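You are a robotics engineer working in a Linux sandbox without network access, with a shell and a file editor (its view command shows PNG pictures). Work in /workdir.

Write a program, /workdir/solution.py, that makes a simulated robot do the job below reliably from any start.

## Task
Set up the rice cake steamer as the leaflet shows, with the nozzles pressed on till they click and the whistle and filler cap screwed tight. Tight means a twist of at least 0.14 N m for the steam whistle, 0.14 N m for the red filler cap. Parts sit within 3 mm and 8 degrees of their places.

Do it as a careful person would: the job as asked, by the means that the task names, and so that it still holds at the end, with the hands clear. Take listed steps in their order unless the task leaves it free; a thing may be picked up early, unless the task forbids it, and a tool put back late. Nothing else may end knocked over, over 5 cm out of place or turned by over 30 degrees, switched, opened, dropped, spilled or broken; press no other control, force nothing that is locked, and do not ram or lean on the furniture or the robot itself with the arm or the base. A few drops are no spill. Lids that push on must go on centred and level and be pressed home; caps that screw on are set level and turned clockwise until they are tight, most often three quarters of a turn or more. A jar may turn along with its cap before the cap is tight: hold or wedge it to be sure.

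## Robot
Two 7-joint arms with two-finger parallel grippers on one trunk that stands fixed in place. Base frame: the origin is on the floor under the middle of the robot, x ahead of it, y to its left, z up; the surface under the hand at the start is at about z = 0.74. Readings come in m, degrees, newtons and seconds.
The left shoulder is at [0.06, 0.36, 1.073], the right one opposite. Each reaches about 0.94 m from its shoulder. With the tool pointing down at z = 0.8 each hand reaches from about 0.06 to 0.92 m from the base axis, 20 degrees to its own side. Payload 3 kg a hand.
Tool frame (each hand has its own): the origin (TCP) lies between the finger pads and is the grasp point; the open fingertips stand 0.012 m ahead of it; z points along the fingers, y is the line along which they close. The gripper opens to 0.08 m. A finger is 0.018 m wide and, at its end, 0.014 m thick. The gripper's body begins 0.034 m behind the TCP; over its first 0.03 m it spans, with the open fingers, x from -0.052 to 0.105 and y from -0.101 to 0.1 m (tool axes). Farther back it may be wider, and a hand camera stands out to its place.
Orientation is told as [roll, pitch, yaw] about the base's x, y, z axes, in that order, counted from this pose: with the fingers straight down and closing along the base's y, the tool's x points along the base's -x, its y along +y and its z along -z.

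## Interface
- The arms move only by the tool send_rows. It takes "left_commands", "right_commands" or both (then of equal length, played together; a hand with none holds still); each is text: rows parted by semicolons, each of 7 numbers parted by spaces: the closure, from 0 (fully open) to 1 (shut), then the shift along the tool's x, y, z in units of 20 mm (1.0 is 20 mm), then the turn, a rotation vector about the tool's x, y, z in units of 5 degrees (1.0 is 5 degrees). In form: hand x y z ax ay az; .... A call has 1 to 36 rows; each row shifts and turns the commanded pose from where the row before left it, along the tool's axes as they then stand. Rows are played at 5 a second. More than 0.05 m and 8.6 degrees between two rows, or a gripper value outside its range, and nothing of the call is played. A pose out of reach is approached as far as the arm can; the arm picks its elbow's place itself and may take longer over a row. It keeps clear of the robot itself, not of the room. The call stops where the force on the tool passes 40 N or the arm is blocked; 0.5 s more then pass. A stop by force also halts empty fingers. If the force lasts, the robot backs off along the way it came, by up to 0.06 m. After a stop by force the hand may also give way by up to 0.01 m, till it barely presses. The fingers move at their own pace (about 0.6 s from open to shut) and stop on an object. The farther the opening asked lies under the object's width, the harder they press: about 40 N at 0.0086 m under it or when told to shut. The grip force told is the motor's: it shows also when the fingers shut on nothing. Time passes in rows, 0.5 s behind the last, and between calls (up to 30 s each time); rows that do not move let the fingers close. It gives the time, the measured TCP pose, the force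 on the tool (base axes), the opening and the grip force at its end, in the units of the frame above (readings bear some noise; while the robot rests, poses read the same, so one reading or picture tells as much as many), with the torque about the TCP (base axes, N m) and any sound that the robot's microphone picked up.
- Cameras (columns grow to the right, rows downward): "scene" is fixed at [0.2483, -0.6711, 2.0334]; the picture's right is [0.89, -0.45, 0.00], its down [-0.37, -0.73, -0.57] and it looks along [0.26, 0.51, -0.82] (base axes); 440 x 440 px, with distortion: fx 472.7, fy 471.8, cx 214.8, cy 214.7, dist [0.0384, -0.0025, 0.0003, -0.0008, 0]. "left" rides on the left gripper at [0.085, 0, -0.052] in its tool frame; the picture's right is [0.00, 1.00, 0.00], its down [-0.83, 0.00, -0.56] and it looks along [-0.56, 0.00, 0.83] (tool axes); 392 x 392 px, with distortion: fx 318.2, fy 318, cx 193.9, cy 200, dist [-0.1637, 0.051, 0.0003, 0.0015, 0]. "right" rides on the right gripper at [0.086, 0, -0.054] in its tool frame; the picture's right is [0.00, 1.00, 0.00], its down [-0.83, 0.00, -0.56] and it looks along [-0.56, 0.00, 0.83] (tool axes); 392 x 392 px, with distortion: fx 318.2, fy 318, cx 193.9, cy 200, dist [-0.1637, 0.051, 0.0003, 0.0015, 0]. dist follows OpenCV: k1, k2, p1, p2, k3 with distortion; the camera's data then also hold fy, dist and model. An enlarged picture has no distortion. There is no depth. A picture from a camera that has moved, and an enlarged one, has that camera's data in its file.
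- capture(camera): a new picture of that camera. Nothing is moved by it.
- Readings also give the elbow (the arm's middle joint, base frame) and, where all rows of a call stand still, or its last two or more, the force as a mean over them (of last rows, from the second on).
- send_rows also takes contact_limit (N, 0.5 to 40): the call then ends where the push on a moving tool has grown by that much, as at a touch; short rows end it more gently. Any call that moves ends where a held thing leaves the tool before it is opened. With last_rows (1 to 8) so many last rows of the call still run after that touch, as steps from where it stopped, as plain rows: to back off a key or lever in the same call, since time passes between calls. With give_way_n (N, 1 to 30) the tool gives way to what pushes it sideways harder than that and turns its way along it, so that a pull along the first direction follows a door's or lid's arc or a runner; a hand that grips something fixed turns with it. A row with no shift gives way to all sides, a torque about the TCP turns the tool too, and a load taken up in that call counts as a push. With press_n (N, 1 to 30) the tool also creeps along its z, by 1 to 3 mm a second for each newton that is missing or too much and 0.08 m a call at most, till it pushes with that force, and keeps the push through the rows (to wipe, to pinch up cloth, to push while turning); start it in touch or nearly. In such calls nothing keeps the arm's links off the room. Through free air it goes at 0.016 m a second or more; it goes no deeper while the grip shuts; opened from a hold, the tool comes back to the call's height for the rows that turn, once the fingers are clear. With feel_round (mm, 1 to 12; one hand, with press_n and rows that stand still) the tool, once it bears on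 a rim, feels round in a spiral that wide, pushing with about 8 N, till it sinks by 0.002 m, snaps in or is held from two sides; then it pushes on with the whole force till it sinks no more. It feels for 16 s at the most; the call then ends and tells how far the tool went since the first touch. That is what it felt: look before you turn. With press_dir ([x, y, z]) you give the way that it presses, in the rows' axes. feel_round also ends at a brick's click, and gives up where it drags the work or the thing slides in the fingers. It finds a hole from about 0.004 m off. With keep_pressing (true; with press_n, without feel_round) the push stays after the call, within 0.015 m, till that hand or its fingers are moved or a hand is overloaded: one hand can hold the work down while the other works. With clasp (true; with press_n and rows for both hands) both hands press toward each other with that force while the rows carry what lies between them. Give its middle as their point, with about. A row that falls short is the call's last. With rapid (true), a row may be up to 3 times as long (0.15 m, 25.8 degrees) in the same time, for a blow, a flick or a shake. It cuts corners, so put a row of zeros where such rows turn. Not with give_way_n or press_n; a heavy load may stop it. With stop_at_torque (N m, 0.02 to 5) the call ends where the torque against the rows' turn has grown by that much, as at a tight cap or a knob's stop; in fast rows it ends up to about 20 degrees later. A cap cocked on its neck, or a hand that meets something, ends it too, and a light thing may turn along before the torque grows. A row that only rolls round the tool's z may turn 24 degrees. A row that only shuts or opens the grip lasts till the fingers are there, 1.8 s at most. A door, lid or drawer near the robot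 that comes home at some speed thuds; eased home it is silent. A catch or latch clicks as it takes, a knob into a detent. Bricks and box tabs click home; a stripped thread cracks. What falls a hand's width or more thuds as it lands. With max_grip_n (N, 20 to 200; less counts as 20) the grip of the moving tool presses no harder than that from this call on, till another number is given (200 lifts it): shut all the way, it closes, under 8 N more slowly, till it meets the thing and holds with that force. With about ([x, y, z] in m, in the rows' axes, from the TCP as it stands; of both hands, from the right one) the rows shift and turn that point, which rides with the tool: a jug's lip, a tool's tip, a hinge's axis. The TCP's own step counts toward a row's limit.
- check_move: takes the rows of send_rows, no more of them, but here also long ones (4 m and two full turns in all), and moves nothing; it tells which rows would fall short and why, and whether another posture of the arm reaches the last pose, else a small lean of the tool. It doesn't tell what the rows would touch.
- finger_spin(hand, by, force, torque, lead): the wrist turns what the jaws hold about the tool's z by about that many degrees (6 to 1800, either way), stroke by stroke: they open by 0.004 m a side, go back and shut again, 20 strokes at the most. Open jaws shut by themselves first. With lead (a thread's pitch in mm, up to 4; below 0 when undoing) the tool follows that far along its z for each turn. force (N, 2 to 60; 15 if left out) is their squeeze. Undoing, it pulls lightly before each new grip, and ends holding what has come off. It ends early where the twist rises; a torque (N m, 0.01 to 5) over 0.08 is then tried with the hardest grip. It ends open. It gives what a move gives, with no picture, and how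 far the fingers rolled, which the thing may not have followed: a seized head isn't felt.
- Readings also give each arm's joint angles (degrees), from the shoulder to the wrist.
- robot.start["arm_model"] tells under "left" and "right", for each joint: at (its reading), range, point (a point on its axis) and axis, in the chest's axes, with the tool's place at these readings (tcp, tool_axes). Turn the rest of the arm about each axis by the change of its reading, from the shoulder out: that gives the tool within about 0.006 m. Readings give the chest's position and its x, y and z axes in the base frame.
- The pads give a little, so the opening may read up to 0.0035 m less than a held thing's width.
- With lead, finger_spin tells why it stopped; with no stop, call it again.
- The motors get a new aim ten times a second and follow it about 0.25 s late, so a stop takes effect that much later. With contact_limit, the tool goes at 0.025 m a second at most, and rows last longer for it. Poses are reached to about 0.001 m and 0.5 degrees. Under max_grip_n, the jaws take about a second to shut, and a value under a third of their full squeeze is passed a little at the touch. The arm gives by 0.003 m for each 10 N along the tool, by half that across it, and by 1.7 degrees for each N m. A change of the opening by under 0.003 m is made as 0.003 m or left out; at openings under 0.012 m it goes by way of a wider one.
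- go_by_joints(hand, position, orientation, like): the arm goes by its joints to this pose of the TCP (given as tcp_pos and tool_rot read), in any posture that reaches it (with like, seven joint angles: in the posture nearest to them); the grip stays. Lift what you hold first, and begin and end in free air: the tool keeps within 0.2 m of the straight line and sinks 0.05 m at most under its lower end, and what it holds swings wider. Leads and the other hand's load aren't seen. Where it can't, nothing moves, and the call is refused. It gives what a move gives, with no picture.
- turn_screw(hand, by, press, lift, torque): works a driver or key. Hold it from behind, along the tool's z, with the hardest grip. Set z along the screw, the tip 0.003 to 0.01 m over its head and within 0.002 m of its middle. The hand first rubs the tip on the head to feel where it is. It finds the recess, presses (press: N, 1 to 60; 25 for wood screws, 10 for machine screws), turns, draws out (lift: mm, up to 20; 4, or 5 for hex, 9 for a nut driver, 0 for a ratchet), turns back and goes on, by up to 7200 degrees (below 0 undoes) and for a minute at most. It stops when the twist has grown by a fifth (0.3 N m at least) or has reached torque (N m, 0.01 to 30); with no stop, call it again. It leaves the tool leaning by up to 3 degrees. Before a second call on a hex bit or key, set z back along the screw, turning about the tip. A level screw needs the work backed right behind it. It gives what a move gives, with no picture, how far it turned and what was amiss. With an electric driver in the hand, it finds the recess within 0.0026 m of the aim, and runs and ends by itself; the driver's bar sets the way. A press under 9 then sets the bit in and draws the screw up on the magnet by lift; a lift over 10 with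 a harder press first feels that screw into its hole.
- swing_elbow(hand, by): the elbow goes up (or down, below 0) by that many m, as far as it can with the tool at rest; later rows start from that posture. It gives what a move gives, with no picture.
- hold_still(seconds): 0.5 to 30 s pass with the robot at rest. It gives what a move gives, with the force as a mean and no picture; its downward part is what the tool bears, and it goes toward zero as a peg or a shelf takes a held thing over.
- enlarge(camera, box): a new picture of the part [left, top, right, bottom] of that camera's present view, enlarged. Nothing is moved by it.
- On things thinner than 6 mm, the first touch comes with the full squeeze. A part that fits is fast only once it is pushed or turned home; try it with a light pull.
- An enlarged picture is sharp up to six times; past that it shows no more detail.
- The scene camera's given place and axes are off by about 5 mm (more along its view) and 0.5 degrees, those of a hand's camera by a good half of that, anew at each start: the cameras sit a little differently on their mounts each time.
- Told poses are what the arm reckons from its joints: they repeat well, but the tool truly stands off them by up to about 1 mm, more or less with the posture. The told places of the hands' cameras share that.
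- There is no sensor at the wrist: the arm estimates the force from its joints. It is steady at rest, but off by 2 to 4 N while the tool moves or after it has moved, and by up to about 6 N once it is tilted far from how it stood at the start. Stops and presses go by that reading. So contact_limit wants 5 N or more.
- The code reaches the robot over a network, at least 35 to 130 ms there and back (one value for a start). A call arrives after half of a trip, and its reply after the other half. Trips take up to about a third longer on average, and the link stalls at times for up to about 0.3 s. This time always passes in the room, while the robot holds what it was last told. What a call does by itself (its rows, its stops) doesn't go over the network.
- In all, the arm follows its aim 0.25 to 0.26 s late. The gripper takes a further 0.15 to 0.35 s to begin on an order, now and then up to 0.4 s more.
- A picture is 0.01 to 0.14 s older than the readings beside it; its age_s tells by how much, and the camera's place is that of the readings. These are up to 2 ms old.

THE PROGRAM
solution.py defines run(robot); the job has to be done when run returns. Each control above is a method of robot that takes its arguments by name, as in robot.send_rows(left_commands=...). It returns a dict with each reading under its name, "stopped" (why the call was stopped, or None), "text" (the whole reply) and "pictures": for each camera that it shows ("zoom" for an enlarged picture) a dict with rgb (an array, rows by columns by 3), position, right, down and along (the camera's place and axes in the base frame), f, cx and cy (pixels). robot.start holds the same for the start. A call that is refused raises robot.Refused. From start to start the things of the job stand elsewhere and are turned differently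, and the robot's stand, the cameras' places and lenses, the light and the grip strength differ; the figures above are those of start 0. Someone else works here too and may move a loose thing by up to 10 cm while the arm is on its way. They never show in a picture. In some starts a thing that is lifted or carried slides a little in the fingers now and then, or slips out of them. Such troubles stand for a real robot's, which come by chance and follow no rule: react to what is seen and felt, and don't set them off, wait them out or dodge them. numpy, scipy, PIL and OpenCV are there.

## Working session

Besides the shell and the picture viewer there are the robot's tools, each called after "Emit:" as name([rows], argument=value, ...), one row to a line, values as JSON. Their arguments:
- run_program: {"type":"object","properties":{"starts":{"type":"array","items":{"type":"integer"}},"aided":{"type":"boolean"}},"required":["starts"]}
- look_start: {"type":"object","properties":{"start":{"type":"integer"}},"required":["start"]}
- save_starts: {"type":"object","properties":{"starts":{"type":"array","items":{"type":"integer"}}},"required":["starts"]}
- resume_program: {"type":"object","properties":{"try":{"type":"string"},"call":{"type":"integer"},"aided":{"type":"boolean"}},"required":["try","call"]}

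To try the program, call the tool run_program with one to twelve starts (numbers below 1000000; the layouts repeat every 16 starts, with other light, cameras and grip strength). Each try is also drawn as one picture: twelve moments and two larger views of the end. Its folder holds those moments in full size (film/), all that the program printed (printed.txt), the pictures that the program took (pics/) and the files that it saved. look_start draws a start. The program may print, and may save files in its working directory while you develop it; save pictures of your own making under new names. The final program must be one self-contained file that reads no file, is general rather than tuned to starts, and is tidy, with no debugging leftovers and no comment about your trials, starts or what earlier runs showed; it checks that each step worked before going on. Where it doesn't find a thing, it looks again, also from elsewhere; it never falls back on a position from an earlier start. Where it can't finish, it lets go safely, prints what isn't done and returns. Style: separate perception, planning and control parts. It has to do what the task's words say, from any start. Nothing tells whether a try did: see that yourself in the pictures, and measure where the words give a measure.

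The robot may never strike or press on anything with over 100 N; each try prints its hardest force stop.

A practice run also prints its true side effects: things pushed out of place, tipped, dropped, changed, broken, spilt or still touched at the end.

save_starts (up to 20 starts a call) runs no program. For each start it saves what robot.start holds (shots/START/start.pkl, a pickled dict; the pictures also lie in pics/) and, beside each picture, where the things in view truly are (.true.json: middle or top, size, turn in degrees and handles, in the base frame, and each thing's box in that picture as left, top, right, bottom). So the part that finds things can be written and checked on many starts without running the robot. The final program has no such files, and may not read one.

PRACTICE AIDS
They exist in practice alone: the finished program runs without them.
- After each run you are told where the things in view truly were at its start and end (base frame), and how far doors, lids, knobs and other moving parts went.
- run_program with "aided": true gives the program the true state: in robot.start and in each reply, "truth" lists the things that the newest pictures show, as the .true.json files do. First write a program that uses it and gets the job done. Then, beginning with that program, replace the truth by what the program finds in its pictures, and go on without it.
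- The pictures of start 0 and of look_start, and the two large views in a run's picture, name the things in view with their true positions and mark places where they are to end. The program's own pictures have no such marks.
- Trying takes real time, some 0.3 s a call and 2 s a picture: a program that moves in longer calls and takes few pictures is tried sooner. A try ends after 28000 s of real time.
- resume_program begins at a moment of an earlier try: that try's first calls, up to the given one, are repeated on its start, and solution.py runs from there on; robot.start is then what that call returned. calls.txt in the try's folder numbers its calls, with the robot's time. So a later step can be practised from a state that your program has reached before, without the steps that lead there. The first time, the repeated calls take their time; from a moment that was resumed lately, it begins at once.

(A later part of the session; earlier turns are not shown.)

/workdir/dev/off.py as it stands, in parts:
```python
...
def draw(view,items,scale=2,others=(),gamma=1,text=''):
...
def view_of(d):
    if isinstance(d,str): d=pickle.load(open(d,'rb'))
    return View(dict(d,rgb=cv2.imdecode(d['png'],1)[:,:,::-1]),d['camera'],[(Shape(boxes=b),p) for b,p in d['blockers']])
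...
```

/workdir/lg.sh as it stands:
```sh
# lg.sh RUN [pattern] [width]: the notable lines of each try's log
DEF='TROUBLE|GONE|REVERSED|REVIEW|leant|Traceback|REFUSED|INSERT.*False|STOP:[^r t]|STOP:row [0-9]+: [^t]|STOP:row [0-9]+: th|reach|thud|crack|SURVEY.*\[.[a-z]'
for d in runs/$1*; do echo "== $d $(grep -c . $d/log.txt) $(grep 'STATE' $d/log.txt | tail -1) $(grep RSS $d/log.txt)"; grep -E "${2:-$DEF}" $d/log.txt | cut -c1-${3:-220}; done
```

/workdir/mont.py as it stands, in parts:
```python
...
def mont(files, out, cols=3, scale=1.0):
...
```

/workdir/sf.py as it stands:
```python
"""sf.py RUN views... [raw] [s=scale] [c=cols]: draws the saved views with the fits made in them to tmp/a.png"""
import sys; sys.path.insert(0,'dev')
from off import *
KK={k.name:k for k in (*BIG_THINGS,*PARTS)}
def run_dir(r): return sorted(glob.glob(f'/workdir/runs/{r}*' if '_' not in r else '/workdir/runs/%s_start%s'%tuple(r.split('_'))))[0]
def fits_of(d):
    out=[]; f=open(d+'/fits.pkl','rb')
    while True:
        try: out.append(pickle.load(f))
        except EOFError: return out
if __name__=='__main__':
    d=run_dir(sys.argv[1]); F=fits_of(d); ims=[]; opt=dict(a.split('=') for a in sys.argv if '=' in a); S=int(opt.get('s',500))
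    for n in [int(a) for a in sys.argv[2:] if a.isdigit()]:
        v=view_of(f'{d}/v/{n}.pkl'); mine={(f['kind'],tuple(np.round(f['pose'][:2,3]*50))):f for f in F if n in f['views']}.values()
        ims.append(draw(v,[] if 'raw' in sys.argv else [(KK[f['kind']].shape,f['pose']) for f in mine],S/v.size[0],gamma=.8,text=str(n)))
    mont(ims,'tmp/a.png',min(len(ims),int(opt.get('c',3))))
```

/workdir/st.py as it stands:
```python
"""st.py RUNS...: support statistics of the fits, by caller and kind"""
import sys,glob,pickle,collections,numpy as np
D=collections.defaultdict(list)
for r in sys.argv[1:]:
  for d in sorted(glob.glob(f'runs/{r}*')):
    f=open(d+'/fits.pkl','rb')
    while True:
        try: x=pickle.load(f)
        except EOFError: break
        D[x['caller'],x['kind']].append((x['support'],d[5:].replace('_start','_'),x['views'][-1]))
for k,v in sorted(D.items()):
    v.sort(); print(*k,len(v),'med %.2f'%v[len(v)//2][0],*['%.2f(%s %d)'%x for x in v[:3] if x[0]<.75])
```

Emit:
run_program(starts=[33,37,38,39,43,44,46,47])

```text
start 33: the program ran to its end; ended at 1308 s after 951 calls; force stops 0; side effects: none; picture: runs/017_start33/film.png
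truly, at the start (base frame, m): steamer boiler middle [0.731, 0.186, 0.782], turned -70.0 degrees; steamer lid middle [0.841, 0.576, 0.76], turned -177.0 degrees; cake strainer middle [0.871, -0.134, 0.748], turned 83.0 degrees; bamboo mould middle [0.432, 0.071, 0.776], turned -131.0 degrees; cake strainer middle [0.66, -0.066, 0.748], turned 6.0 degrees; bamboo mould middle [0.556, -0.219, 0.776], turned -159.0 degrees; cake strainer middle [0.525, 0.07, 0.748], turned -53.0 degrees; bamboo mould middle [0.647, -0.172, 0.776], turned -170.0 degrees; cake strainer middle [0.791, -0.209, 0.748], turned -134.0 degrees; bamboo mould middle [0.85, -0.057, 0.776], turned -145.0 degrees; cake pusher middle [0.718, -0.254, 0.803], turned -92.0 degrees; steam nozzle middle [0.863, 0.398, 0.749], turned 77.0 degrees; steam nozzle middle [0.48, 0.365, 0.749], turned 165.0 degrees; steam nozzle middle [0.514, 0.266, 0.749], turned -172.0 degrees; steam nozzle middle [0.537, 0.536, 0.749], turned 14.0 degrees; steam whistle middle [0.577, -0.103, 0.75], turned -47.0 degrees
truly, at the end (base frame, m): steamer boiler middle [0.677, 0.134, 0.782], turned -71.0 degrees; steamer lid middle [0.677, 0.135, 0.837], turned 109.0 degrees; cake strainer middle [0.871, -0.134, 0.748], turned 83.0 degrees; bamboo mould middle [0.718, 0.119, 0.868], turned 19.0 degrees; bamboo mould middle [0.738, 0.061, 0.868], turned -144.0 degrees; bamboo mould middle [0.699, 0.174, 0.868], turned 94.0 degrees; cake strainer middle [0.531, -0.01, 0.748], turned 16.0 degrees; bamboo mould middle [0.679, 0.231, 0.868], turned -66.0 degrees; cake pusher middle [0.608, 0.226, 0.887], turned -71.0 degrees; steam nozzle middle [0.678, 0.231, 0.837], turned -39.0 degrees; steam nozzle middle [0.698, 0.174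, 0.837], turned -56.0 degrees; steam nozzle middle [0.717, 0.117, 0.838], turned -41.0 degrees; steam nozzle middle [0.737, 0.061, 0.837], turned -132.0 degrees; steam whistle middle [0.627, 0.176, 0.858], turned 173.0 degrees; red filler cap middle [0.675, 0.039, 0.835], turned 142.0 degrees
Trouble with the lid: the lid does not go into its place.
Trouble with the nozzle: the left arm did not get where it was sent (stopped in row 5 (left hand): the held thing left the tool; the commanded pose is now the measured one).
Trouble with the nozzle: the left arm did not get where it was sent (stopped in row 5 (left hand): the held thing left the tool; the commanded pose is now the measured one).
Trouble with the strainer: the strainer cannot be set in as it is held.
The steamer is set up.

start 37: the program ran to its end; ended at 874 s after 630 calls; force stops 0; side effects: none; picture: runs/017_start37/film.png
truly, at the start (base frame, m): steamer boiler middle [0.608, 0.193, 0.782], turned -77.0 degrees; steamer lid middle [0.721, 0.623, 0.76], turned 108.0 degrees; cake strainer middle [0.732, -0.146, 0.748], turned -102.0 degrees; bamboo mould middle [0.804, -0.169, 0.776], turned -165.0 degrees; cake strainer middle [0.48, 0.104, 0.748], turned 89.0 degrees; bamboo mould middle [0.4, -0.048, 0.776], turned 171.0 degrees; cake strainer middle [0.745, 0.107, 0.748], turned 118.0 degrees; bamboo mould middle [0.605, -0.074, 0.776], turned -177.0 degrees; cake strainer middle [0.629, -0.243, 0.748], turned 33.0 degrees; bamboo mould middle [0.595, -0.018, 0.776], turned -177.0 degrees; cake pusher middle [0.67, -0.215, 0.803], turned -90.0 degrees; steam nozzle middle [0.707, 0.409, 0.749], turned 28.0 degrees; steam nozzle middle [0.425, 0.179, 0.749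], turned -116.0 degrees; steam nozzle middle [0.564, 0.617, 0.749], turned -116.0 degrees; steam nozzle middle [0.543, 0.44, 0.749], turned -30.0 degrees; steam whistle middle [0.745, 0.182, 0.75], turned 169.0 degrees
truly, at the end (base frame, m): steamer boiler middle [0.607, 0.194, 0.782], turned -77.0 degrees; steamer lid middle [0.608, 0.194, 0.837], turned 104.0 degrees; bamboo mould middle [0.617, 0.289, 0.868], turned -89.0 degrees; cake strainer middle [0.661, 0.114, 0.849], turned -62.0 degrees; bamboo mould middle [0.632, 0.231, 0.868], turned -159.0 degrees; bamboo mould middle [0.647, 0.172, 0.868], turned 165.0 degrees; bamboo mould middle [0.661, 0.114, 0.868], turned -117.0 degrees; cake pusher middle [0.548, 0.29, 0.887], turned -166.0 degrees; steam nozzle middle [0.66, 0.114, 0.838], turned 26.0 degrees; steam nozzle middle [0.618, 0.289, 0.837], turned -100.0 degrees; steam nozzle middle [0.632, 0.23, 0.838], turned -136.0 degrees; steam whistle middle [0.562, 0.239, 0.858], turned 42.0 degrees; red filler cap middle [0.597, 0.098, 0.835], turned -139.0 degrees
Trouble with the strainer: the strainer is not where it was.
The steamer is set up.

start 38: the program ran to its end; ended at 928 s after 589 calls; force stops 0; side effects: none; picture: runs/017_start38/film.png
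truly, at the start (base frame, m): steamer boiler middle [0.497, 0.022, 0.782], turned -2.0 degrees; steamer lid middle [0.763, 0.305, 0.76], turned -88.0 degrees; cake strainer middle [0.763, -0.184, 0.749], turned -143.0 degrees; bamboo mould middle [0.529, -0.188, 0.776], turned -25.0 degrees; cake strainer middle [0.536, -0.334, 0.748], turned 163.0 degrees; bamboo mould middle [0.576, -0.269, 0.776], turned -172.0 degrees; cake strainer middle [0.534, -0.387, 0.748], turned 80.0 degrees; bamboo mould middle [0.541, -0.116, 0.776], turned -167.0 degrees; cake strainer middle [0.718, -0.412, 0.748], turned 174.0 degrees; bamboo mould middle [0.53, -0.473, 0.776], turned 17.0 degrees; cake pusher middle [0.67, -0.365, 0.803], turned -90.0 degrees; steam nozzle middle [0.765, 0.089, 0.749], turned 7.0 degrees; steam nozzle middle [0.606, 0.239, 0.749], turned -16.0 degrees; steam nozzle middle [0.453, 0.214, 0.749], turned 3.0 degrees; steam nozzle middle [0.58, 0.497, 0.749], turned -63.0 degrees; steam whistle middle [0.787, -0.244, 0.75], turned 161.0 degrees
truly, at the end (base frame, m): steamer boiler middle [0.497, 0.022, 0.782], turned -2.0 degrees; steamer lid middle [0.496, 0.023, 0.837], turned 178.0 degrees; cake strainer middle [0.408, 0.058, 0.848], turned -141.0 degrees; bamboo mould middle [0.467, 0.057, 0.868], turned -72.0 degrees; bamboo mould middle [0.527, 0.055, 0.868], turned 168.0 degrees; bamboo mould middle [0.587, 0.052, 0.868], turned -150.0 degrees; bamboo mould middle [0.408, 0.059, 0.868], turned -75.0 degrees; cake pusher middle [0.387, -0.01, 0.887], turned -63.0 degrees; steam nozzle middle [0.408, 0.058, 0.837], turned -105.0 degrees; steam nozzle middle [0.588, 0.051, 0.837], turned -108.0 degrees; steam nozzle middle [0.528, 0.054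, 0.838], turned -58.0 degrees; steam nozzle middle [0.468, 0.056, 0.837], turned -95.0 degrees; steam whistle middle [0.44, -0.009, 0.858], turned -77.0 degrees; red filler cap middle [0.585, -0.013, 0.835], turned 164.0 degrees
The steamer is set up.

start 39: the program ran to its end; ended at 1265 s after 859 calls; force stops 0; side effects: none; picture: runs/017_start39/film.png
truly, at the start (base frame, m): steamer boiler middle [0.637, 0.097, 0.782], turned -87.0 degrees; steamer lid middle [0.816, 0.493, 0.76], turned -164.0 degrees; cake strainer middle [0.802, 0.09, 0.748], turned 72.0 degrees; bamboo mould middle [0.742, -0.127, 0.776], turned 166.0 degrees; cake strainer middle [0.476, -0.284, 0.748], turned 153.0 degrees; bamboo mould middle [0.399, 0.009, 0.776], turned 178.0 degrees; cake strainer middle [0.75, -0.058, 0.748], turned 129.0 degrees; bamboo mould middle [0.473, -0.033, 0.776], turned 96.0 degrees; cake strainer middle [0.622, -0.414, 0.748], turned 67.0 degrees; bamboo mould middle [0.553, -0.347, 0.776], turned 87.0 degrees; cake pusher middle [0.673, -0.351, 0.803], turned -89.0 degrees; steam nozzle middle [0.519, 0.154, 0.749], turned -78.0 degrees; steam nozzle middle [0.51, 0.606, 0.749], turned 103.0 degrees; steam nozzle middle [0.511, 0.342, 0.749], turned 54.0 degrees; steam nozzle middle [0.689, 0.305, 0.749], turned -94.0 degrees; steam whistle middle [0.498, 0.081, 0.75], turned 120.0 degrees
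truly, at the end (base frame, m): steamer boiler middle [0.636, 0.096, 0.782], turned -87.0 degrees; steamer lid middle [0.637, 0.097, 0.837], turned -87.0 degrees; cake strainer middle [0.606, 0.064, 0.848], turned -105.0 degrees; bamboo mould middle [0.605, 0.065, 0.868], turned -179.0 degrees; bamboo mould middle [0.603, 0.125, 0.868], turned -177.0 degrees; bamboo mould middle [0.599, 0.185, 0.868], turned 84.0 degrees; bamboo mould middle [0.609, 0.005, 0.868], turned -131.0 degrees; cake pusher middle [0.679, -0.009, 0.887], turned 138.0 degrees; steam nozzle middle [0.61, 0.005, 0.837], turned 28.0 degrees; steam nozzle middle [0.607, 0.065, 0.837], turned 65.0 degrees; steam nozzle middle [0.6, 0.185, 0.838], turned -27.0 degrees; steam whistle middle [0.674, 0.044, 0.858], turned -63.0 degrees; red filler cap middle [0.665, 0.189, 0.835], turned -174.0 degrees
Trouble with the whistle: the right arm did not get where it was sent (stopped in row 5 (right hand): the held thing left the tool; the commanded pose is now the measured one).
Trouble with the whistle: the right arm did not get where it was sent (stopped in row 14 (right hand): the held thing left the tool; the commanded pose is now the measured one).
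Trouble with the mould: the mould is not where it was.
The steamer is set up.

start 43: the program ran to its end; ended at 323 s after 390 calls; force stops 0; side effects: none; picture: runs/017_start43/film.png
truly, at the start (base frame, m): steamer boiler middle [0.669, 0.195, 0.782], turned 178.0 degrees; steamer lid middle [0.764, 0.484, 0.76], turned 54.0 degrees; cake strainer middle [0.798, -0.231, 0.763], turned 54.0 degrees; bamboo mould middle [0.563, 0.034, 0.776], turned 8.0 degrees; cake strainer middle [0.582, -0.382, 0.748], turned -16.0 degrees; bamboo mould middle [0.522, -0.234, 0.776], turned 141.0 degrees; cake strainer middle [0.554, -0.047, 0.748], turned 52.0 degrees; bamboo mould middle [0.77, -0.316, 0.776], turned 40.0 degrees; cake strainer middle [0.746, -0.175, 0.748], turned 82.0 degrees; bamboo mould middle [0.885, -0.253, 0.776], turned 39.0 degrees; cake pusher middle [0.664, -0.297, 0.803], turned -79.0 degrees; steam nozzle middle [0.458, -0.006, 0.749], turned -139.0 degrees; steam nozzle middle [0.471, 0.072, 0.749], turned 121.0 degrees; steam nozzle middle [0.579, 0.326, 0.749], turned 170.0 degrees; steam nozzle middle [0.365, 0.169, 0.749], turned 29.0 degrees; steam whistle middle [0.65, 0.037, 0.75], turned 91.0 degrees
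truly, at the end (base frame, m): steamer boiler middle [0.669, 0.195, 0.782], turned 178.0 degrees; steamer lid middle [0.764, 0.484, 0.76], turned 54.0 degrees; cake strainer middle [0.798, -0.231, 0.763], turned 54.0 degrees; bamboo mould middle [0.563, 0.034, 0.776], turned 8.0 degrees; cake strainer middle [0.582, -0.382, 0.748], turned -16.0 degrees; bamboo mould middle [0.522, -0.234, 0.776], turned 141.0 degrees; cake strainer middle [0.554, -0.047, 0.748], turned 52.0 degrees; bamboo mould middle [0.77, -0.316, 0.776], turned 40.0 degrees; cake strainer middle [0.746, -0.175, 0.748], turned 82.0 degrees; bamboo mould middle [0.885, -0.253, 0.776], turned 39.0 degrees; cake pusher middle [0.664, -0.297, 0.803], turned -79.0 degrees; steam nozzle middle [0.458, -0.006, 0.749], turned -139.0 degrees; steam nozzle middle [0.471, 0.072, 0.749], turned 121.0 degrees; steam nozzle middle [0.579, 0.326, 0.749], turned 170.0 degrees; steam whistle middle [0.65, 0.037, 0.75], turned 91.0 degrees; red filler cap middle [0.784, -0.235, 0.747], turned 81.0 degrees
Trouble with the lid: the steamer and what stands by it are not all to be seen.
Trouble with the lid: the steamer and what stands by it are not all to be seen.
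Trouble with the lid: the steamer and what stands by it are not all to be seen.
Trouble with the lid: the steamer and what stands by it are not all to be seen.
Trouble with the lid: the steamer and what stands by it are not all to be seen.
Trouble with the lid: the steamer and what stands by it are not all to be seen.
Not done: lid (the steamer and what stands by it are not all to be seen).
Not done: filler cap (its base is missing).
Not done: whistle (its base is missing).
Not done: nozzle 1 (its base is missing).
Not done: nozzle 2 (its base is missing).
Not done: nozzle 3 (its base is missing).
Not done: nozzle 4 (its base is missing).
Not done: strainer 1 (its base is missing).
Not done: strainer 2 (its base is missing).
Not done: strainer 3 (its base is missing).
Not done: strainer 4 (its base is missing).
Not done: mould 1 (its base is missing).
Not done: mould 2 (its base is missing).
Not done: mould 3 (its base is missing).
Not done: mould 4 (its base is missing).
Not done: pusher (its base is missing).

start 44: the program ran to its end; ended at 689 s after 457 calls; force stops 0; side effects: none; picture: runs/017_start44/film.png
truly, at the start (base frame, m): steamer boiler middle [0.606, 0.113, 0.782], turned -92.0 degrees; steamer lid middle [0.85, 0.439, 0.76], turned 170.0 degrees; cake strainer middle [0.538, -0.161, 0.748], turned -35.0 degrees; bamboo mould middle [0.483, 0.005, 0.776], turned 17.0 degrees; cake strainer middle [0.896, -0.221, 0.748], turned 136.0 degrees; bamboo mould middle [0.818, -0.34, 0.776], turned 174.0 degrees; cake strainer middle [0.726, -0.247, 0.753], turned -141.0 degrees; bamboo mould middle [0.363, -0.238, 0.776], turned 178.0 degrees; cake strainer middle [0.796, -0.257, 0.748], turned 155.0 degrees; bamboo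 mould middle [0.746, -0.365, 0.776], turned -23.0 degrees; cake pusher middle [0.667, -0.302, 0.803], turned -93.0 degrees; steam nozzle middle [0.632, 0.356, 0.749], turned 62.0 degrees; steam nozzle middle [0.448, 0.161, 0.749], turned -68.0 degrees; steam nozzle middle [0.485, 0.534, 0.749], turned 162.0 degrees; steam nozzle middle [0.44, 0.239, 0.749], turned 51.0 degrees; steam whistle middle [0.743, -0.041, 0.75], turned 81.0 degrees
truly, at the end (base frame, m): steamer boiler middle [0.606, 0.113, 0.782], turned -92.0 degrees; steamer lid middle [0.605, 0.114, 0.837], turned 88.0 degrees; cake strainer middle [0.538, -0.161, 0.748], turned -35.0 degrees; bamboo mould middle [0.483, 0.005, 0.776], turned 17.0 degrees; cake strainer middle [0.47, -0.24, 0.748], turned -152.0 degrees; bamboo mould middle [0.321, 0.081, 0.776], turned 99.0 degrees; cake strainer middle [0.726, -0.247, 0.753], turned -141.0 degrees; bamboo mould middle [0.363, -0.238, 0.776], turned 178.0 degrees; cake strainer middle [0.796, -0.257, 0.748], turned 155.0 degrees; bamboo mould middle [0.746, -0.365, 0.776], turned -23.0 degrees; cake pusher middle [0.667, -0.302, 0.803], turned -93.0 degrees; steam nozzle middle [0.632, 0.356, 0.749], turned 62.0 degrees; steam nozzle middle [0.448, 0.161, 0.749], turned -68.0 degrees; steam nozzle middle [0.485, 0.534, 0.749], turned 162.0 degrees; steam nozzle middle [0.44, 0.239, 0.749], turned 51.0 degrees; steam whistle middle [0.573, 0.17, 0.858], turned -147.0 degrees
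: the right arm did not get where it was sent (out of reach).
Trouble with the nozzle: the right arm did not get where it was sent (out of reach).
Trouble with the nozzle: the right arm did not get where it was sent (out of reach).
Trouble with the nozzle: the right arm did not get where it was sent (out of reach).
Trouble with the nozzle: the right arm did not get where it was sent (out of reach).
Trouble with the nozzle: the right arm did not get where it was sent (out of reach).
Trouble with the nozzle: the right arm did not get where it was sent (out of reach).
Trouble with the nozzle: the right arm did not get where it was sent (out of reach).
Trouble with the nozzle: the right arm did not get where it was sent (out of reach).
Trouble with the nozzle: the right arm did not get where it was sent (out of reach).
Trouble with the nozzle: the right arm did not get where it was sent (out of reach).
Trouble with the nozzle: the right arm did not get where it was sent (out of reach).
Trouble with the nozzle: the right arm did not get where it was sent (out of reach).
Trouble with the nozzle: the right arm did not get where it was sent (out of reach).
Trouble with the pusher: the right arm did not get where it was sent (out of reach).
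Trouble with the pusher: the right arm did not get where it was sent (out of reach).
Trouble with the pusher: the right arm did not get where it was sent (out of reach).
Trouble with the pusher: the right arm did not get where it was sent (out of reach).
Trouble with the pusher: the right arm did not get where it was sent (out of reach).
Trouble with the pusher: the right arm did not get where it was sent (out of reach).
Not done: whistle (the right arm did not get where it was sent (out of reach)).
Not done: nozzle 1 (the right arm did not get where it was sent (out of reach)).
Not done: nozzle 2 (the right arm did not get where it was sent (out of reach)).
Not done: nozzle 3 (the right arm did not get where it was sent (out of reach)).
Not done: nozzle 4 (the right arm did not get where it was sent (out of reach)).
Not done: strainer 1 (its base is missing).
Not done: strainer 2 (its base is missing).
Not done: strainer 3 (its base is missing).
Not done: strainer 4 (its base is missing).
Not done: mould 1 (its base is missing).
Not done: mould 2 (its base is missing).
Not done: mould 3 (its base is missing).
Not done: mould 4 (its base is missing).
Not done: pusher (the right arm did not get where it was sent (out of reach)).

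start 46: the program ran to its end; ended at 1516 s after 1032 calls; force stops 0; side effects: none; picture: runs/017_start46/film.png
truly, at the start (base frame, m): steamer boiler middle [0.601, 0.155, 0.782], turned 6.0 degrees; steamer lid middle [0.766, 0.429, 0.76], turned -81.0 degrees; cake strainer middle [0.514, -0.064, 0.748], turned -117.0 degrees; bamboo mould middle [0.798, 0.064, 0.776], turned 21.0 degrees; cake strainer middle [0.589, 0.0, 0.748], turned -25.0 degrees; bamboo mould middle [0.8, -0.003, 0.776], turned 5.0 degrees; cake strainer middle [0.6, -0.135, 0.748], turned -16.0 degrees; bamboo mould middle [0.495, -0.234, 0.776], turned -132.0 degrees; cake strainer middle [0.818, -0.132, 0.748], turned -106.0 degrees; bamboo mould middle [0.81, -0.39, 0.776], turned -39.0 degrees; cake pusher middle [0.676, -0.239, 0.803], turned -95.0 degrees; steam nozzle middle [0.635, 0.386, 0.749], turned 1.0 degrees; steam nozzle middle [0.62, 0.477, 0.749], turned -6.0 degrees; steam nozzle middle [0.583, 0.572, 0.749], turned 56.0 degrees; steam nozzle middle [0.525, 0.359, 0.749], turned 164.0 degrees; steam whistle middle [0.791, 0.173, 0.75], turned -98.0 degrees
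truly, at the end (base frame, m): steamer boiler middle [0.588, 0.179, 0.782], turned 4.0 degrees; steamer lid middle [0.588, 0.18, 0.837], turned -176.0 degrees; cake strainer middle [0.675, 0.219, 0.849], turned 52.0 degrees; bamboo mould middle [0.674, 0.219, 0.868], turned 81.0 degrees; cake strainer middle [0.615, 0.214, 0.848], turned 144.0 degrees; bamboo mould middle [0.495, 0.206, 0.868], turned 29.0 degrees; cake strainer middle [0.555, 0.21, 0.848], turned -57.0 degrees; bamboo mould middle [0.615, 0.215, 0.868], turned 110.0 degrees; cake strainer middle [0.496, 0.206, 0.848], turned -13.0 degrees; bamboo mould middle [0.555, 0.21, 0.868], turned -49.0 degrees; cake pusher middle [0.483, 0.136, 0.887], turned -57.0 degrees; steam nozzle middle [0.615, 0.214, 0.837], turned 65.0 degrees; steam nozzle middle [0.675, 0.218, 0.838], turned 47.0 degrees; steam nozzle middle [0.556, 0.21, 0.838], turned 90.0 degrees; steam nozzle middle [0.496, 0.205, 0.838], turned -102.0 degrees; steam whistle middle [0.535, 0.142, 0.858], turned -86.0 degrees
Trouble with the filler cap: the lid is not where it was.
Trouble with the filler cap: the fingers did not shut on the filler cap as they should.
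Trouble with the filler cap: the lid is not where it was.
Trouble with the filler cap: the lid is not where it was.
Trouble with the filler cap: no hand can get at the filler cap.
Trouble with the filler cap: no hand can get at the filler cap.
Not done: filler cap (no hand can get at the filler cap).

start 47: the program ran to its end; ended at 1475 s after 1162 calls; force stops 0; side effects: none; picture: runs/017_start47/film.png
truly, at the start (base frame, m): steamer boiler middle [0.608, 0.086, 0.782], turned -179.0 degrees; steamer lid middle [0.679, 0.566, 0.76], turned 68.0 degrees; cake strainer middle [0.588, -0.22, 0.748], turned -15.0 degrees; bamboo mould middle [0.564, -0.052, 0.776], turned 89.0 degrees; cake strainer middle [0.783, -0.203, 0.748], turned 177.0 degrees; bamboo mould middle [0.552, -0.378, 0.776], turned -147.0 degrees; cake strainer middle [0.482, -0.115, 0.748], turned -40.0 degrees; bamboo mould middle [0.413, -0.164, 0.776], turned 33.0 degrees; cake strainer middle [0.507, -0.275, 0.748], turned -2.0 degrees; bamboo mould middle [0.83, -0.27, 0.776], turned -162.0 degrees; cake pusher middle [0.666, -0.33, 0.803], turned -88.0 degrees; steam nozzle middle [0.595, 0.256, 0.749], turned 110.0 degrees; steam nozzle middle [0.7, 0.232, 0.749], turned -102.0 degrees; steam nozzle middle [0.753, 0.347, 0.749], turned -97.0 degrees; steam nozzle middle [0.588, 0.359, 0.749], turned -76.0 degrees; steam whistle middle [0.714, -0.044, 0.75], turned 44.0 degrees
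truly, at the end (base frame, m): steamer boiler middle [0.61, 0.089, 0.782], turned 180.0 degrees; steamer lid middle [0.609, 0.088, 0.837], turned 180.0 degrees; cake strainer middle [0.639, 0.119, 0.848], turned 0.0 degrees; bamboo mould middle [0.639, 0.119, 0.868], turned -165.0 degrees; cake strainer middle [0.579, 0.12, 0.849], turned -153.0 degrees; bamboo mould middle [0.578, 0.119, 0.868], turned -27.0 degrees; bamboo mould middle [0.699, 0.118, 0.868], turned 16.0 degrees; cake strainer middle [0.519, 0.12, 0.848], turned -31.0 degrees; bamboo mould middle [0.519, 0.121, 0.868], turned -117.0 degrees; cake pusher middle [0.504, 0.054, 0.887], turned -90.0 degrees; steam nozzle middle [0.58, 0.12, 0.838], turned -114.0 degrees; steam nozzle middle [0.7, 0.119, 0.837], turned -73.0 degrees; steam nozzle middle [0.64, 0.12, 0.837], turned -77.0 degrees; steam nozzle middle [0.52, 0.12, 0.837], turned -31.0 degrees; steam whistle middle [0.554, 0.054, 0.858], turned -54.0 degrees; red filler cap middle [0.699, 0.054, 0.835], turned 148.0 degrees
Trouble with the lid: no hand can get at the lid.
Trouble with the whistle: the whistle does not sit where it should.
Trouble with the pusher: not all parts are as they were left.
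Trouble with the pusher: the steamer and what stands by it are not all to be seen.
Trouble with the pusher: the pusher is not where it was.
Trouble with the pusher: the pusher is not where it was.
Trouble with the pusher: the steamer and what stands by it are not all to be seen.
Trouble with the pusher: the steamer and what stands by it are not all to be seen.
Not done: pusher (the steamer and what stands by it are not all to be seen).
```

```bash
cd /workdir; sed -i 's/| cut -c1/| sed "s,; the commanded pose is now the measured one,,; s,did not get where it was sent,NOGO," | uniq | head -${N:-14} | cut -c1/' lg.sh; bash lg.sh 017 "" 170; python3 st.py 017
```

```text
== runs/017_start33 776 STATE 951 end cpu 105 real 2133 RSS 263
INSERT lid False [-0.2 -0.7 7.3](0.1 0.4 0.1) lean8
INSERT lid False [-1.0 -1.3 7.5](0.3 0.2 0.0) lean7
INSERT lid False [-0.5 -1.8 7.5](0.1 0.3 -0.3) lean7
TROUBLE do the lid does not go into its place
SURVEY 20 27 missing [] changed ['boiler [680.3 135.6 782.5] t0']
  #333 t458 send r n5 press_n=9 feel_round=4 [619.8 174.7 875.7] [0.6, 71.6, 168.4] F [1.8, 1.5, -0.4] w14.1/39 STOP:row 5: it sank and bears again, or is held from two s
  #440 t716 send l n20 [540.3 248.4 881.6] [-0.1, 0.0, 4.1] F [-0.4, 0.3, -0.7] w0.0/30 STOP:row 5: the held thing left the tool heard: thud
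TROUBLE do the left arm NOGO (stopped in row 5 (left hand): the held thing left the tool)
SURVEY 69 76 missing [] changed ['whistle [622.6 168.9 857.1] t0', 'nozzle [514.7 260.0 749.2] t0']
REVIEW changed [('lid', 0), ('filler cap', 0), ('whistle', 0), ('nozzle', 0), ('strainer', 0)]
  #520 t786 send l n19 [527.9 254.3 885.2] [-0.2, -0.1, -55.7] F [1.0, 0.8, -0.9] w0.0/27 STOP:row 5: the held thing left the tool
TROUBLE do the left arm NOGO (stopped in row 5 (left hand): the held thing left the tool)
SURVEY 88 95 missing [] changed ['nozzle [504.9 242.9 749.2] t0']
  #608 t877 send l n10 press_n=30 feel_round=3 [718.2 117.8 844.9] [-1.9, -0.3, -25.2] F [0.9, 0.5, 0.7] w25.8/39 STOP:row 10: it sank and bears again, or is held from tw
== runs/017_start37 563 STATE 630 end cpu 83 real 1316 RSS 263
TROUBLE do the strainer is not where it was
REVIEW changed [('lid', 0), ('filler cap', 0), ('whistle', 0), ('nozzle', 0), ('nozzle', 1), ('nozzle', 2), ('nozzle', 3), ('strainer', 0), ('strainer', 1), ('strainer', 
== runs/017_start38 557 STATE 589 end cpu 53 real 1338 RSS 253
  #188 t269 send r n5 press_n=9 feel_round=4 [443.5 -20.0 875.4] [0.4, -71.8, 102.0] F [-0.4, -0.4, -0.9] w13.9/34 STOP:row 5: it sank and bears again, or is held from tw
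  #218 t372 send l n2 [442.2 -9.7 874.9] [0.2, 0.5, 60.7] F [-9.5, -1.0, 3.2] w14.7/34  left hand out of reach, approached as far as the arm can: row 1 (row 1: joint 7 at
== runs/017_start39 734 STATE 859 end cpu 154 real 1817 RSS 263
  #214 t329 send r n5 [398.6 10.3 834.9] [-0.2, -0.2, 89.8] F [1.3, 1.7, -0.5] w28.0/0 STOP:row 5: the held thing left the tool
TROUBLE do the right arm NOGO (stopped in row 5 (right hand): the held thing left the tool)
SURVEY 30 37 missing [] changed ['mould [399.3 10.0 776.0] t0']
  #298 t435 send r n14 [350.4 160.2 829.6] [-0.4, 0.4, 0.2] F [1.1, 0.4, 1.2] w0.0/29 STOP:row 14: the held thing left the tool
TROUBLE do the right arm NOGO (stopped in row 14 (right hand): the held thing left the tool)
SURVEY 49 56 missing [] changed ['mould [352.8 151.5 776.0] t0']
  #384 t547 send r n5 press_n=9 feel_round=4 [675.0 35.2 879.6] [0.1, -52.1, 93.2] F [2.3, -1.0, 3.8] w14.0/44 STOP:row 5: it sank and bears again, or is held from two si
TROUBLE do the mould is not where it was
SURVEY 138 145 missing [] changed ['mould [537.7 -418.7 776.0] t0']
== runs/017_start43 162 STATE 390 end cpu 77 real 451 RSS 256
SURVEY 1 8 missing ['leaflet'] changed []
  #60 t50 send l n11 [659.7 300.0 1169.5] [0.0, 34.1, 0.0] F [0.5, -0.6, -0.3] w80.0/0  left hand out of reach, approached as far as the arm can: row 8 (row 8: the arm is
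TROUBLE do the steamer and what stands by it are not all to be seen
SURVEY 10 17 missing ['leaflet'] changed []
  #115 t95 send l n11 [660.0 299.9 1169.3] [0.1, 34.1, -0.1] F [0.2, -0.8, -0.5] w80.0/0  left hand out of reach, approached as far as the arm can: row 8 (row 8: the arm 
TROUBLE do the steamer and what stands by it are not all to be seen
  #116 t96 send l n5 [659.5 300.3 1171.3] [0.1, 34.0, 0.0] F [1.6, -0.8, -1.8] w80.0/0  left hand out of reach, approached as far as the arm can: row 1 (row 1: the arm is
SURVEY 19 26 missing ['leaflet'] changed []
  #170 t140 send l n11 [660.4 299.6 1169.2] [0.0, 34.1, -0.1] F [0.6, -0.6, -0.6] w80.0/0  left hand out of reach, approached as far as the arm can: row 8 (row 8: the arm
TROUBLE do the steamer and what stands by it are not all to be seen
SURVEY 28 35 missing ['leaflet'] changed []
  #225 t185 send l n11 [660.2 300.0 1169.3] [-0.1, 34.1, -0.1] F [0.6, -0.2, -1.4] w80.0/0  left hand out of reach, approached as far as the arm can: row 8 (row 8: the ar
TROUBLE do the steamer and what stands by it are not all to be seen
  #226 t186 send l n5 [659.0 300.5 1171.7] [0.0, 34.1, 0.0] F [0.7, -1.1, -1.0] w80.0/0  left hand out of reach, approached as far as the arm can: row 1 (row 1: the arm i
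== runs/017_start44 482 STATE 457 end cpu 143 real 977 RSS 252
GONE 18 ['filler cap [915.0 -252.7 747.1] t0']
TROUBLE do the filler cap is not where it was
  #317 t461 send l n5 press_n=9 feel_round=4 [569.3 162.0 876.5] [1.4, 70.7, -120.6] F [2.3, 1.4, 1.7] w13.9/40 STOP:row 5: it sank and bears again, or is held from two s
  #350 t566 send r n4 [571.6 170.4 916.7] [-0.1, 0.3, -102.0] F [-0.3, -0.4, -0.3] w24.8/0  right hand out of reach, approached as far as the arm can: row 3 (row 3: joint
TROUBLE do the right arm NOGO (out of reach)
  #351 t567 send r n4 [571.7 170.8 939.1] [-0.1, 0.3, -102.0] F [-0.6, -1.4, 1.5] w24.8/0  right hand out of reach, approached as far as the arm can: row 2 (row 2: joint 
  #352 t568 send r n36 [571.9 170.7 939.2] [-0.1, 0.3, -102.0] F [-0.5, -1.2, 1.1] w24.8/0  right hand out of reach, approached as far as the arm can: row 1 (row 1: joint
  #353 t569 send r n21 [571.9 170.7 939.2] [-0.1, 0.3, -102.0] F [-0.5, -1.2, 1.1] w24.8/0  right hand out of reach, approached as far as the arm can: row 1 (row 1: joint
TROUBLE do the right arm NOGO (out of reach)
  #354 t570 send r n5 [570.7 171.5 954.3] [-0.1, 0.3, -101.4] F [0.7, 0.3, 0.2] w24.8/0  right hand out of reach, approached as far as the arm can: row 2 (row 2: joint 7 
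  #355 t571 send r n36 [570.7 171.5 954.4] [-0.2, 0.3, -101.5] F [0.6, 0.3, 0.2] w24.8/0  right hand out of reach, approached as far as the arm can: row 1 (row 1: joint 7
  #356 t572 send r n21 [570.7 171.5 954.3] [-0.2, 0.2, -101.5] F [0.5, 0.3, 0.2] w24.8/0  right hand out of reach, approached as far as the arm can: row 1 (row 1: joint 7
TROUBLE do the right arm NOGO (out of reach)
  #357 t573 send r n4 [569.9 170.4 969.5] [0.0, 0.3, -101.4] F [0.3, -0.6, -0.5] w24.8/0  right hand out of reach, approached as far as the arm can: row 1 (row 1: joint 7
== runs/017_start46 795 STATE 1032 end cpu 435 real 2388 RSS 273
TROUBLE do the lid is not where it was
TROUBLE do the fingers did not shut on the filler cap as they should
SURVEY 41 48 missing [] changed ['filler cap [944.9 -284.7 747.1] t0']
TROUBLE do the lid is not where it was
TROUBLE do no hand can get at the filler cap
== runs/017_start47 880 STATE 1162 end cpu 158 real 2307 RSS 269
TROUBLE do no hand can get at the lid
SURVEY 9 16 missing [] changed ['lid [679.2 564.2 761.7] t1']
TROUBLE do the whistle does not sit where it should
  #737 t1106 send r n5 press_n=9 feel_round=4 [505.7 56.0 932.6] [0.3, 3.5, 44.8] F [-0.4, 0.1, -0.4] w17.4/36 STOP:row 5: it sank and bears again, or is held from two si
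REVIEW changed [('lid', 0), ('filler cap', 0), ('whistle', 0), ('nozzle', 0), ('nozzle', 1), ('nozzle', 2), ('nozzle', 3), ('strainer', 0), ('strainer', 1), ('strainer', 
SURVEY 147 154 missing ['leaflet'] changed []
  #822 t1181 send l n11 [659.6 300.2 1170.3] [-0.1, 34.0, 0.0] F [1.1, -2.0, 2.2] w79.8/0  left hand out of reach, approached as far as the arm can: row 8 (row 8: the arm
TROUBLE do the steamer and what stands by it are not all to be seen
SURVEY 162 169 missing [] changed ['leaflet [931.8 96.4 885.0] t0']
GONE 176 ['pusher [505.7 56.7 887.7] t0']
TROUBLE do the pusher is not where it was
GONE 192 ['pusher [505.8 56.9 887.1] t0']
TROUBLE do the pusher is not where it was
SURVEY 194 201 missing ['leaflet'] changed []
check_seat+ filler cap 12 med 0.97
check_seat+ mould 24 med 0.99
check_seat+ pusher 6 med 0.91
check_seat+ strainer 21 med 1.00
check_seat+ whistle 13 med 0.95
check_seat- whistle 1 med 0.95
look_at_held filler cap 12 med 0.95
look_at_held lid 19 med 0.77 0.49(017_33 19) 0.70(017_37 15) 0.71(017_44 15)
look_at_held mould 55 med 0.98
look_at_held nozzle 50 med 0.99
look_at_held pusher 12 med 0.79 0.73(017_46 220) 0.73(017_33 180) 0.74(017_33 181)
look_at_held strainer 46 med 0.99
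look_at_held whistle 22 med 0.92
refresh filler cap 11 med 0.77 0.53(017_44 18) 0.67(017_33 37) 0.72(017_44 35)
refresh lid 5 med 0.83
refresh mould 84 med 0.95
refresh nozzle 56 med 0.90 0.67(017_47 17)
refresh pusher 18 med 0.79 0.41(017_47 192) 0.42(017_47 176) 0.72(017_37 124)
refresh rack 19 med 0.94
refresh strainer 64 med 0.96 0.73(017_44 18) 0.74(017_47 99)
refresh whistle 16 med 0.81 0.59(017_33 46) 0.59(017_33 51) 0.69(017_44 59)
review+ mould 51 med 1.00
review+ pusher 5 med 0.96
review+ strainer 11 med 0.99
review+ whistle 1 med 0.96
review- filler cap 8 med 0.27 0.16(017_46 123) 0.17(017_46 50) 0.26(017_46 30)
review- mould 11 med 0.26 0.16(017_33 151) 0.17(017_37 98) 0.21(017_37 96)
review- nozzle 46 med 0.05 0.03(017_33 78) 0.03(017_44 31) 0.03(017_46 126)
review- pusher 22 med 0.16 0.05(017_47 63) 0.09(017_33 102) 0.11(017_33 152)
review- whistle 9 med 0.03 0.02(017_46 51) 0.02(017_46 89) 0.02(017_46 31)
sight boiler 8 med 0.76 0.72(017_33 31) 0.73(017_38 12)
sight filler cap 39 med 0.95
sight lid 110 med 0.87 0.22(017_46 78) 0.59(017_46 20) 0.65(017_39 14)
sight mould 89 med 0.99 0.12(017_39 137)
sight nozzle 123 med 0.98
sight pusher 20 med 0.82 0.50(017_47 193) 0.54(017_47 177) 0.74(017_33 179)
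sight strainer 71 med 1.00 0.00(017_37 81)
sight whistle 57 med 0.93 0.65(017_33 57) 0.69(017_37 29) 0.69(017_33 58)
survey lid 24 med 0.67 0.59(017_47 231) 0.61(017_47 216) 0.62(017_46 121)
```

```bash
cd /workdir && grep -h 'seated review True strainer' runs/017_start3[37]/log.txt; grep 'seated.*pusher\|seated.*False whistle' runs/017_start47/log.txt | head -6; cat > sm.py <<'EOF'
"""sm.py RUN_START:view,view ... [raw] [s=] [c=]: like sf.py, over several tries"""
from sf import *
opt=dict(a.split('=') for a in sys.argv if '=' in a); S=int(opt.get('s',400)); ims=[]
for a in sys.argv[1:]:
    if ':' in a:
        r,vs=a.split(':'); d=run_dir(r); F=fits_of(d)
        for n in map(int,vs.split(',')):
            v=view_of(f'{d}/v/{n}.pkl'); mine={(f['kind'],tuple(np.round(f['pose'][:2,3]*50))):f for f in F if n in f['views']}.values()
            oth=[(KK[k].shape,p) for f in list(mine)[:1] for k,p in f['others']] if len(mine)==1 else ()
            ims.append(draw(v,[] if 'raw' in sys.argv else [(KK[f['kind']].shape,f['pose']) for f in mine],S/v.size[0],oth,gamma=.8,text=f'{r} {n}'))
mont(ims,'tmp/a.png',min(len(ims),int(opt.get('c',4))))
EOF
grep -B3 'TROUBLE do the lid is not\|TROUBLE do the fingers' runs/017_start46/log.txt | cut -c1-150
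```

```text
    seated review True strainer [81] s0.85 n115 [-1.5 3.4 2.4](0.2 -1.1 0.0)
    seated review True strainer [100] s0.85 n115 [-1.5 3.0 2.4](-0.0 -0.9 0.0)
    seated review True strainer [144] s0.86 n117 [-1.8 3.3 2.5](0.4 -0.3 -0.0)
    seated review True strainer [145] s1.00 n114 [0.6 -0.6 0.4](-0.1 0.4 -0.0)
    seated review True strainer [146] s1.00 n98 [0.5 0.1 0.8](0.3 0.2 0.0)
    seated review True strainer [147] s0.84 n109 [0.6 -3.2 3.3](0.2 -0.1 0.0)
    seated review True strainer [91] s1.00 n119 [-0.1 0.9 0.2](0.5 0.0 0.0)
    seated review True strainer [92] s1.00 n92 [-0.8 1.1 0.4](0.4 -0.0 -0.0)
    seated review True strainer [93] s1.00 n112 [-0.4 1.4 0.8](0.1 0.2 0.0)
    seated review True strainer [94] s0.97 n102 [-1.3 -1.5 3.5](1.6 0.9 -0.0)
    seated check_seat False whistle [48] s0.95 n221 [3.4 0.1 2.1](-0.1 -0.2 0.0)
    seated review False pusher [63] s0.05 n128 [0.0 1.7 0.0](0.5 0.1 -0.0)
    seated check_seat True pusher [140] s0.91 n128 [-0.3 0.5 0.6](-1.5 1.2 0.0)
    seated review False pusher [146] s0.67 n126 [3.1 2.6 -0.9](-2.4 0.2 0.0)
    seated review False pusher [160] s0.71 n126 [3.0 2.5 -1.0](-2.4 0.6 -0.0)
    seated review False pusher [175] s0.78 n126 [3.2 2.4 -0.9](-2.4 0.6 0.0)
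  #116 t153 send l n2 [603.1 137.1 885.3] [-0.1, 0.0, 5.6] F [0.6, 0.5, -0.9] w33.3/0 
  #117 t156 send l n10 contact_limit=8 [602.9 137.2 844.9] [-0.1, 0.0, 5.6] F [0.1, 0.6, 1.1] w33.3/0 
    locate lid [20] s0.59 n56 [-1.0 0.6 0.7](0.1 -0.0 -0.0)
TROUBLE do the lid is not where it was
--
    locate filler cap [39, 40] s0.99 n328 [-0.0 -0.0 0.0](0.0 0.0 -1.7)
  #201 t283 send r n2 contact_limit=8 [930.7 -295.5 762.4] [9.0, -29.7, 2.8] F [0.1, 0.7, 0.3] w47.9/0 
  #202 t285 send r n2 [932.2 -295.7 769.2] [9.4, -30.1, 3.0] F [0.4, 0.5, 7.4] w0.0/26 
TROUBLE do the fingers did not shut on the filler cap as they should
--
  #276 t402 send l n2 [602.6 137.2 884.7] [-0.2, 0.1, 5.6] F [0.4, 1.0, 1.1] w32.9/0 
  #277 t404 send l n9 contact_limit=8 [602.7 136.9 844.9] [0.3, -0.1, 5.6] F [0.2, 1.8, 1.6] w32.9/0 
    locate lid [59] s0.72 n18 [-0.4 -0.1 0.0](-0.0 -0.0 0.1)
TROUBLE do the lid is not where it was
--
  #352 t519 send l n2 [602.4 136.8 885.4] [-0.2, 0.0, 5.5] F [-0.9, 1.0, 0.3] w32.2/0 
  #353 t522 send l n10 contact_limit=8 [602.7 136.8 845.2] [0.2, -0.2, 5.5] F [0.3, -0.4, 1.6] w32.2/0 
    locate lid [78] s0.22 n9 [-0.4 -1.0 -0.0](0.0 -0.0 -0.1)
TROUBLE do the lid is not where it was
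```

```bash
cd /workdir && python3 sm.py 017_33:81 017_37:94 017_47:146,48 017_46:40,20 017_44:18 017_33:57 s=380
```

```text
(no output)
```

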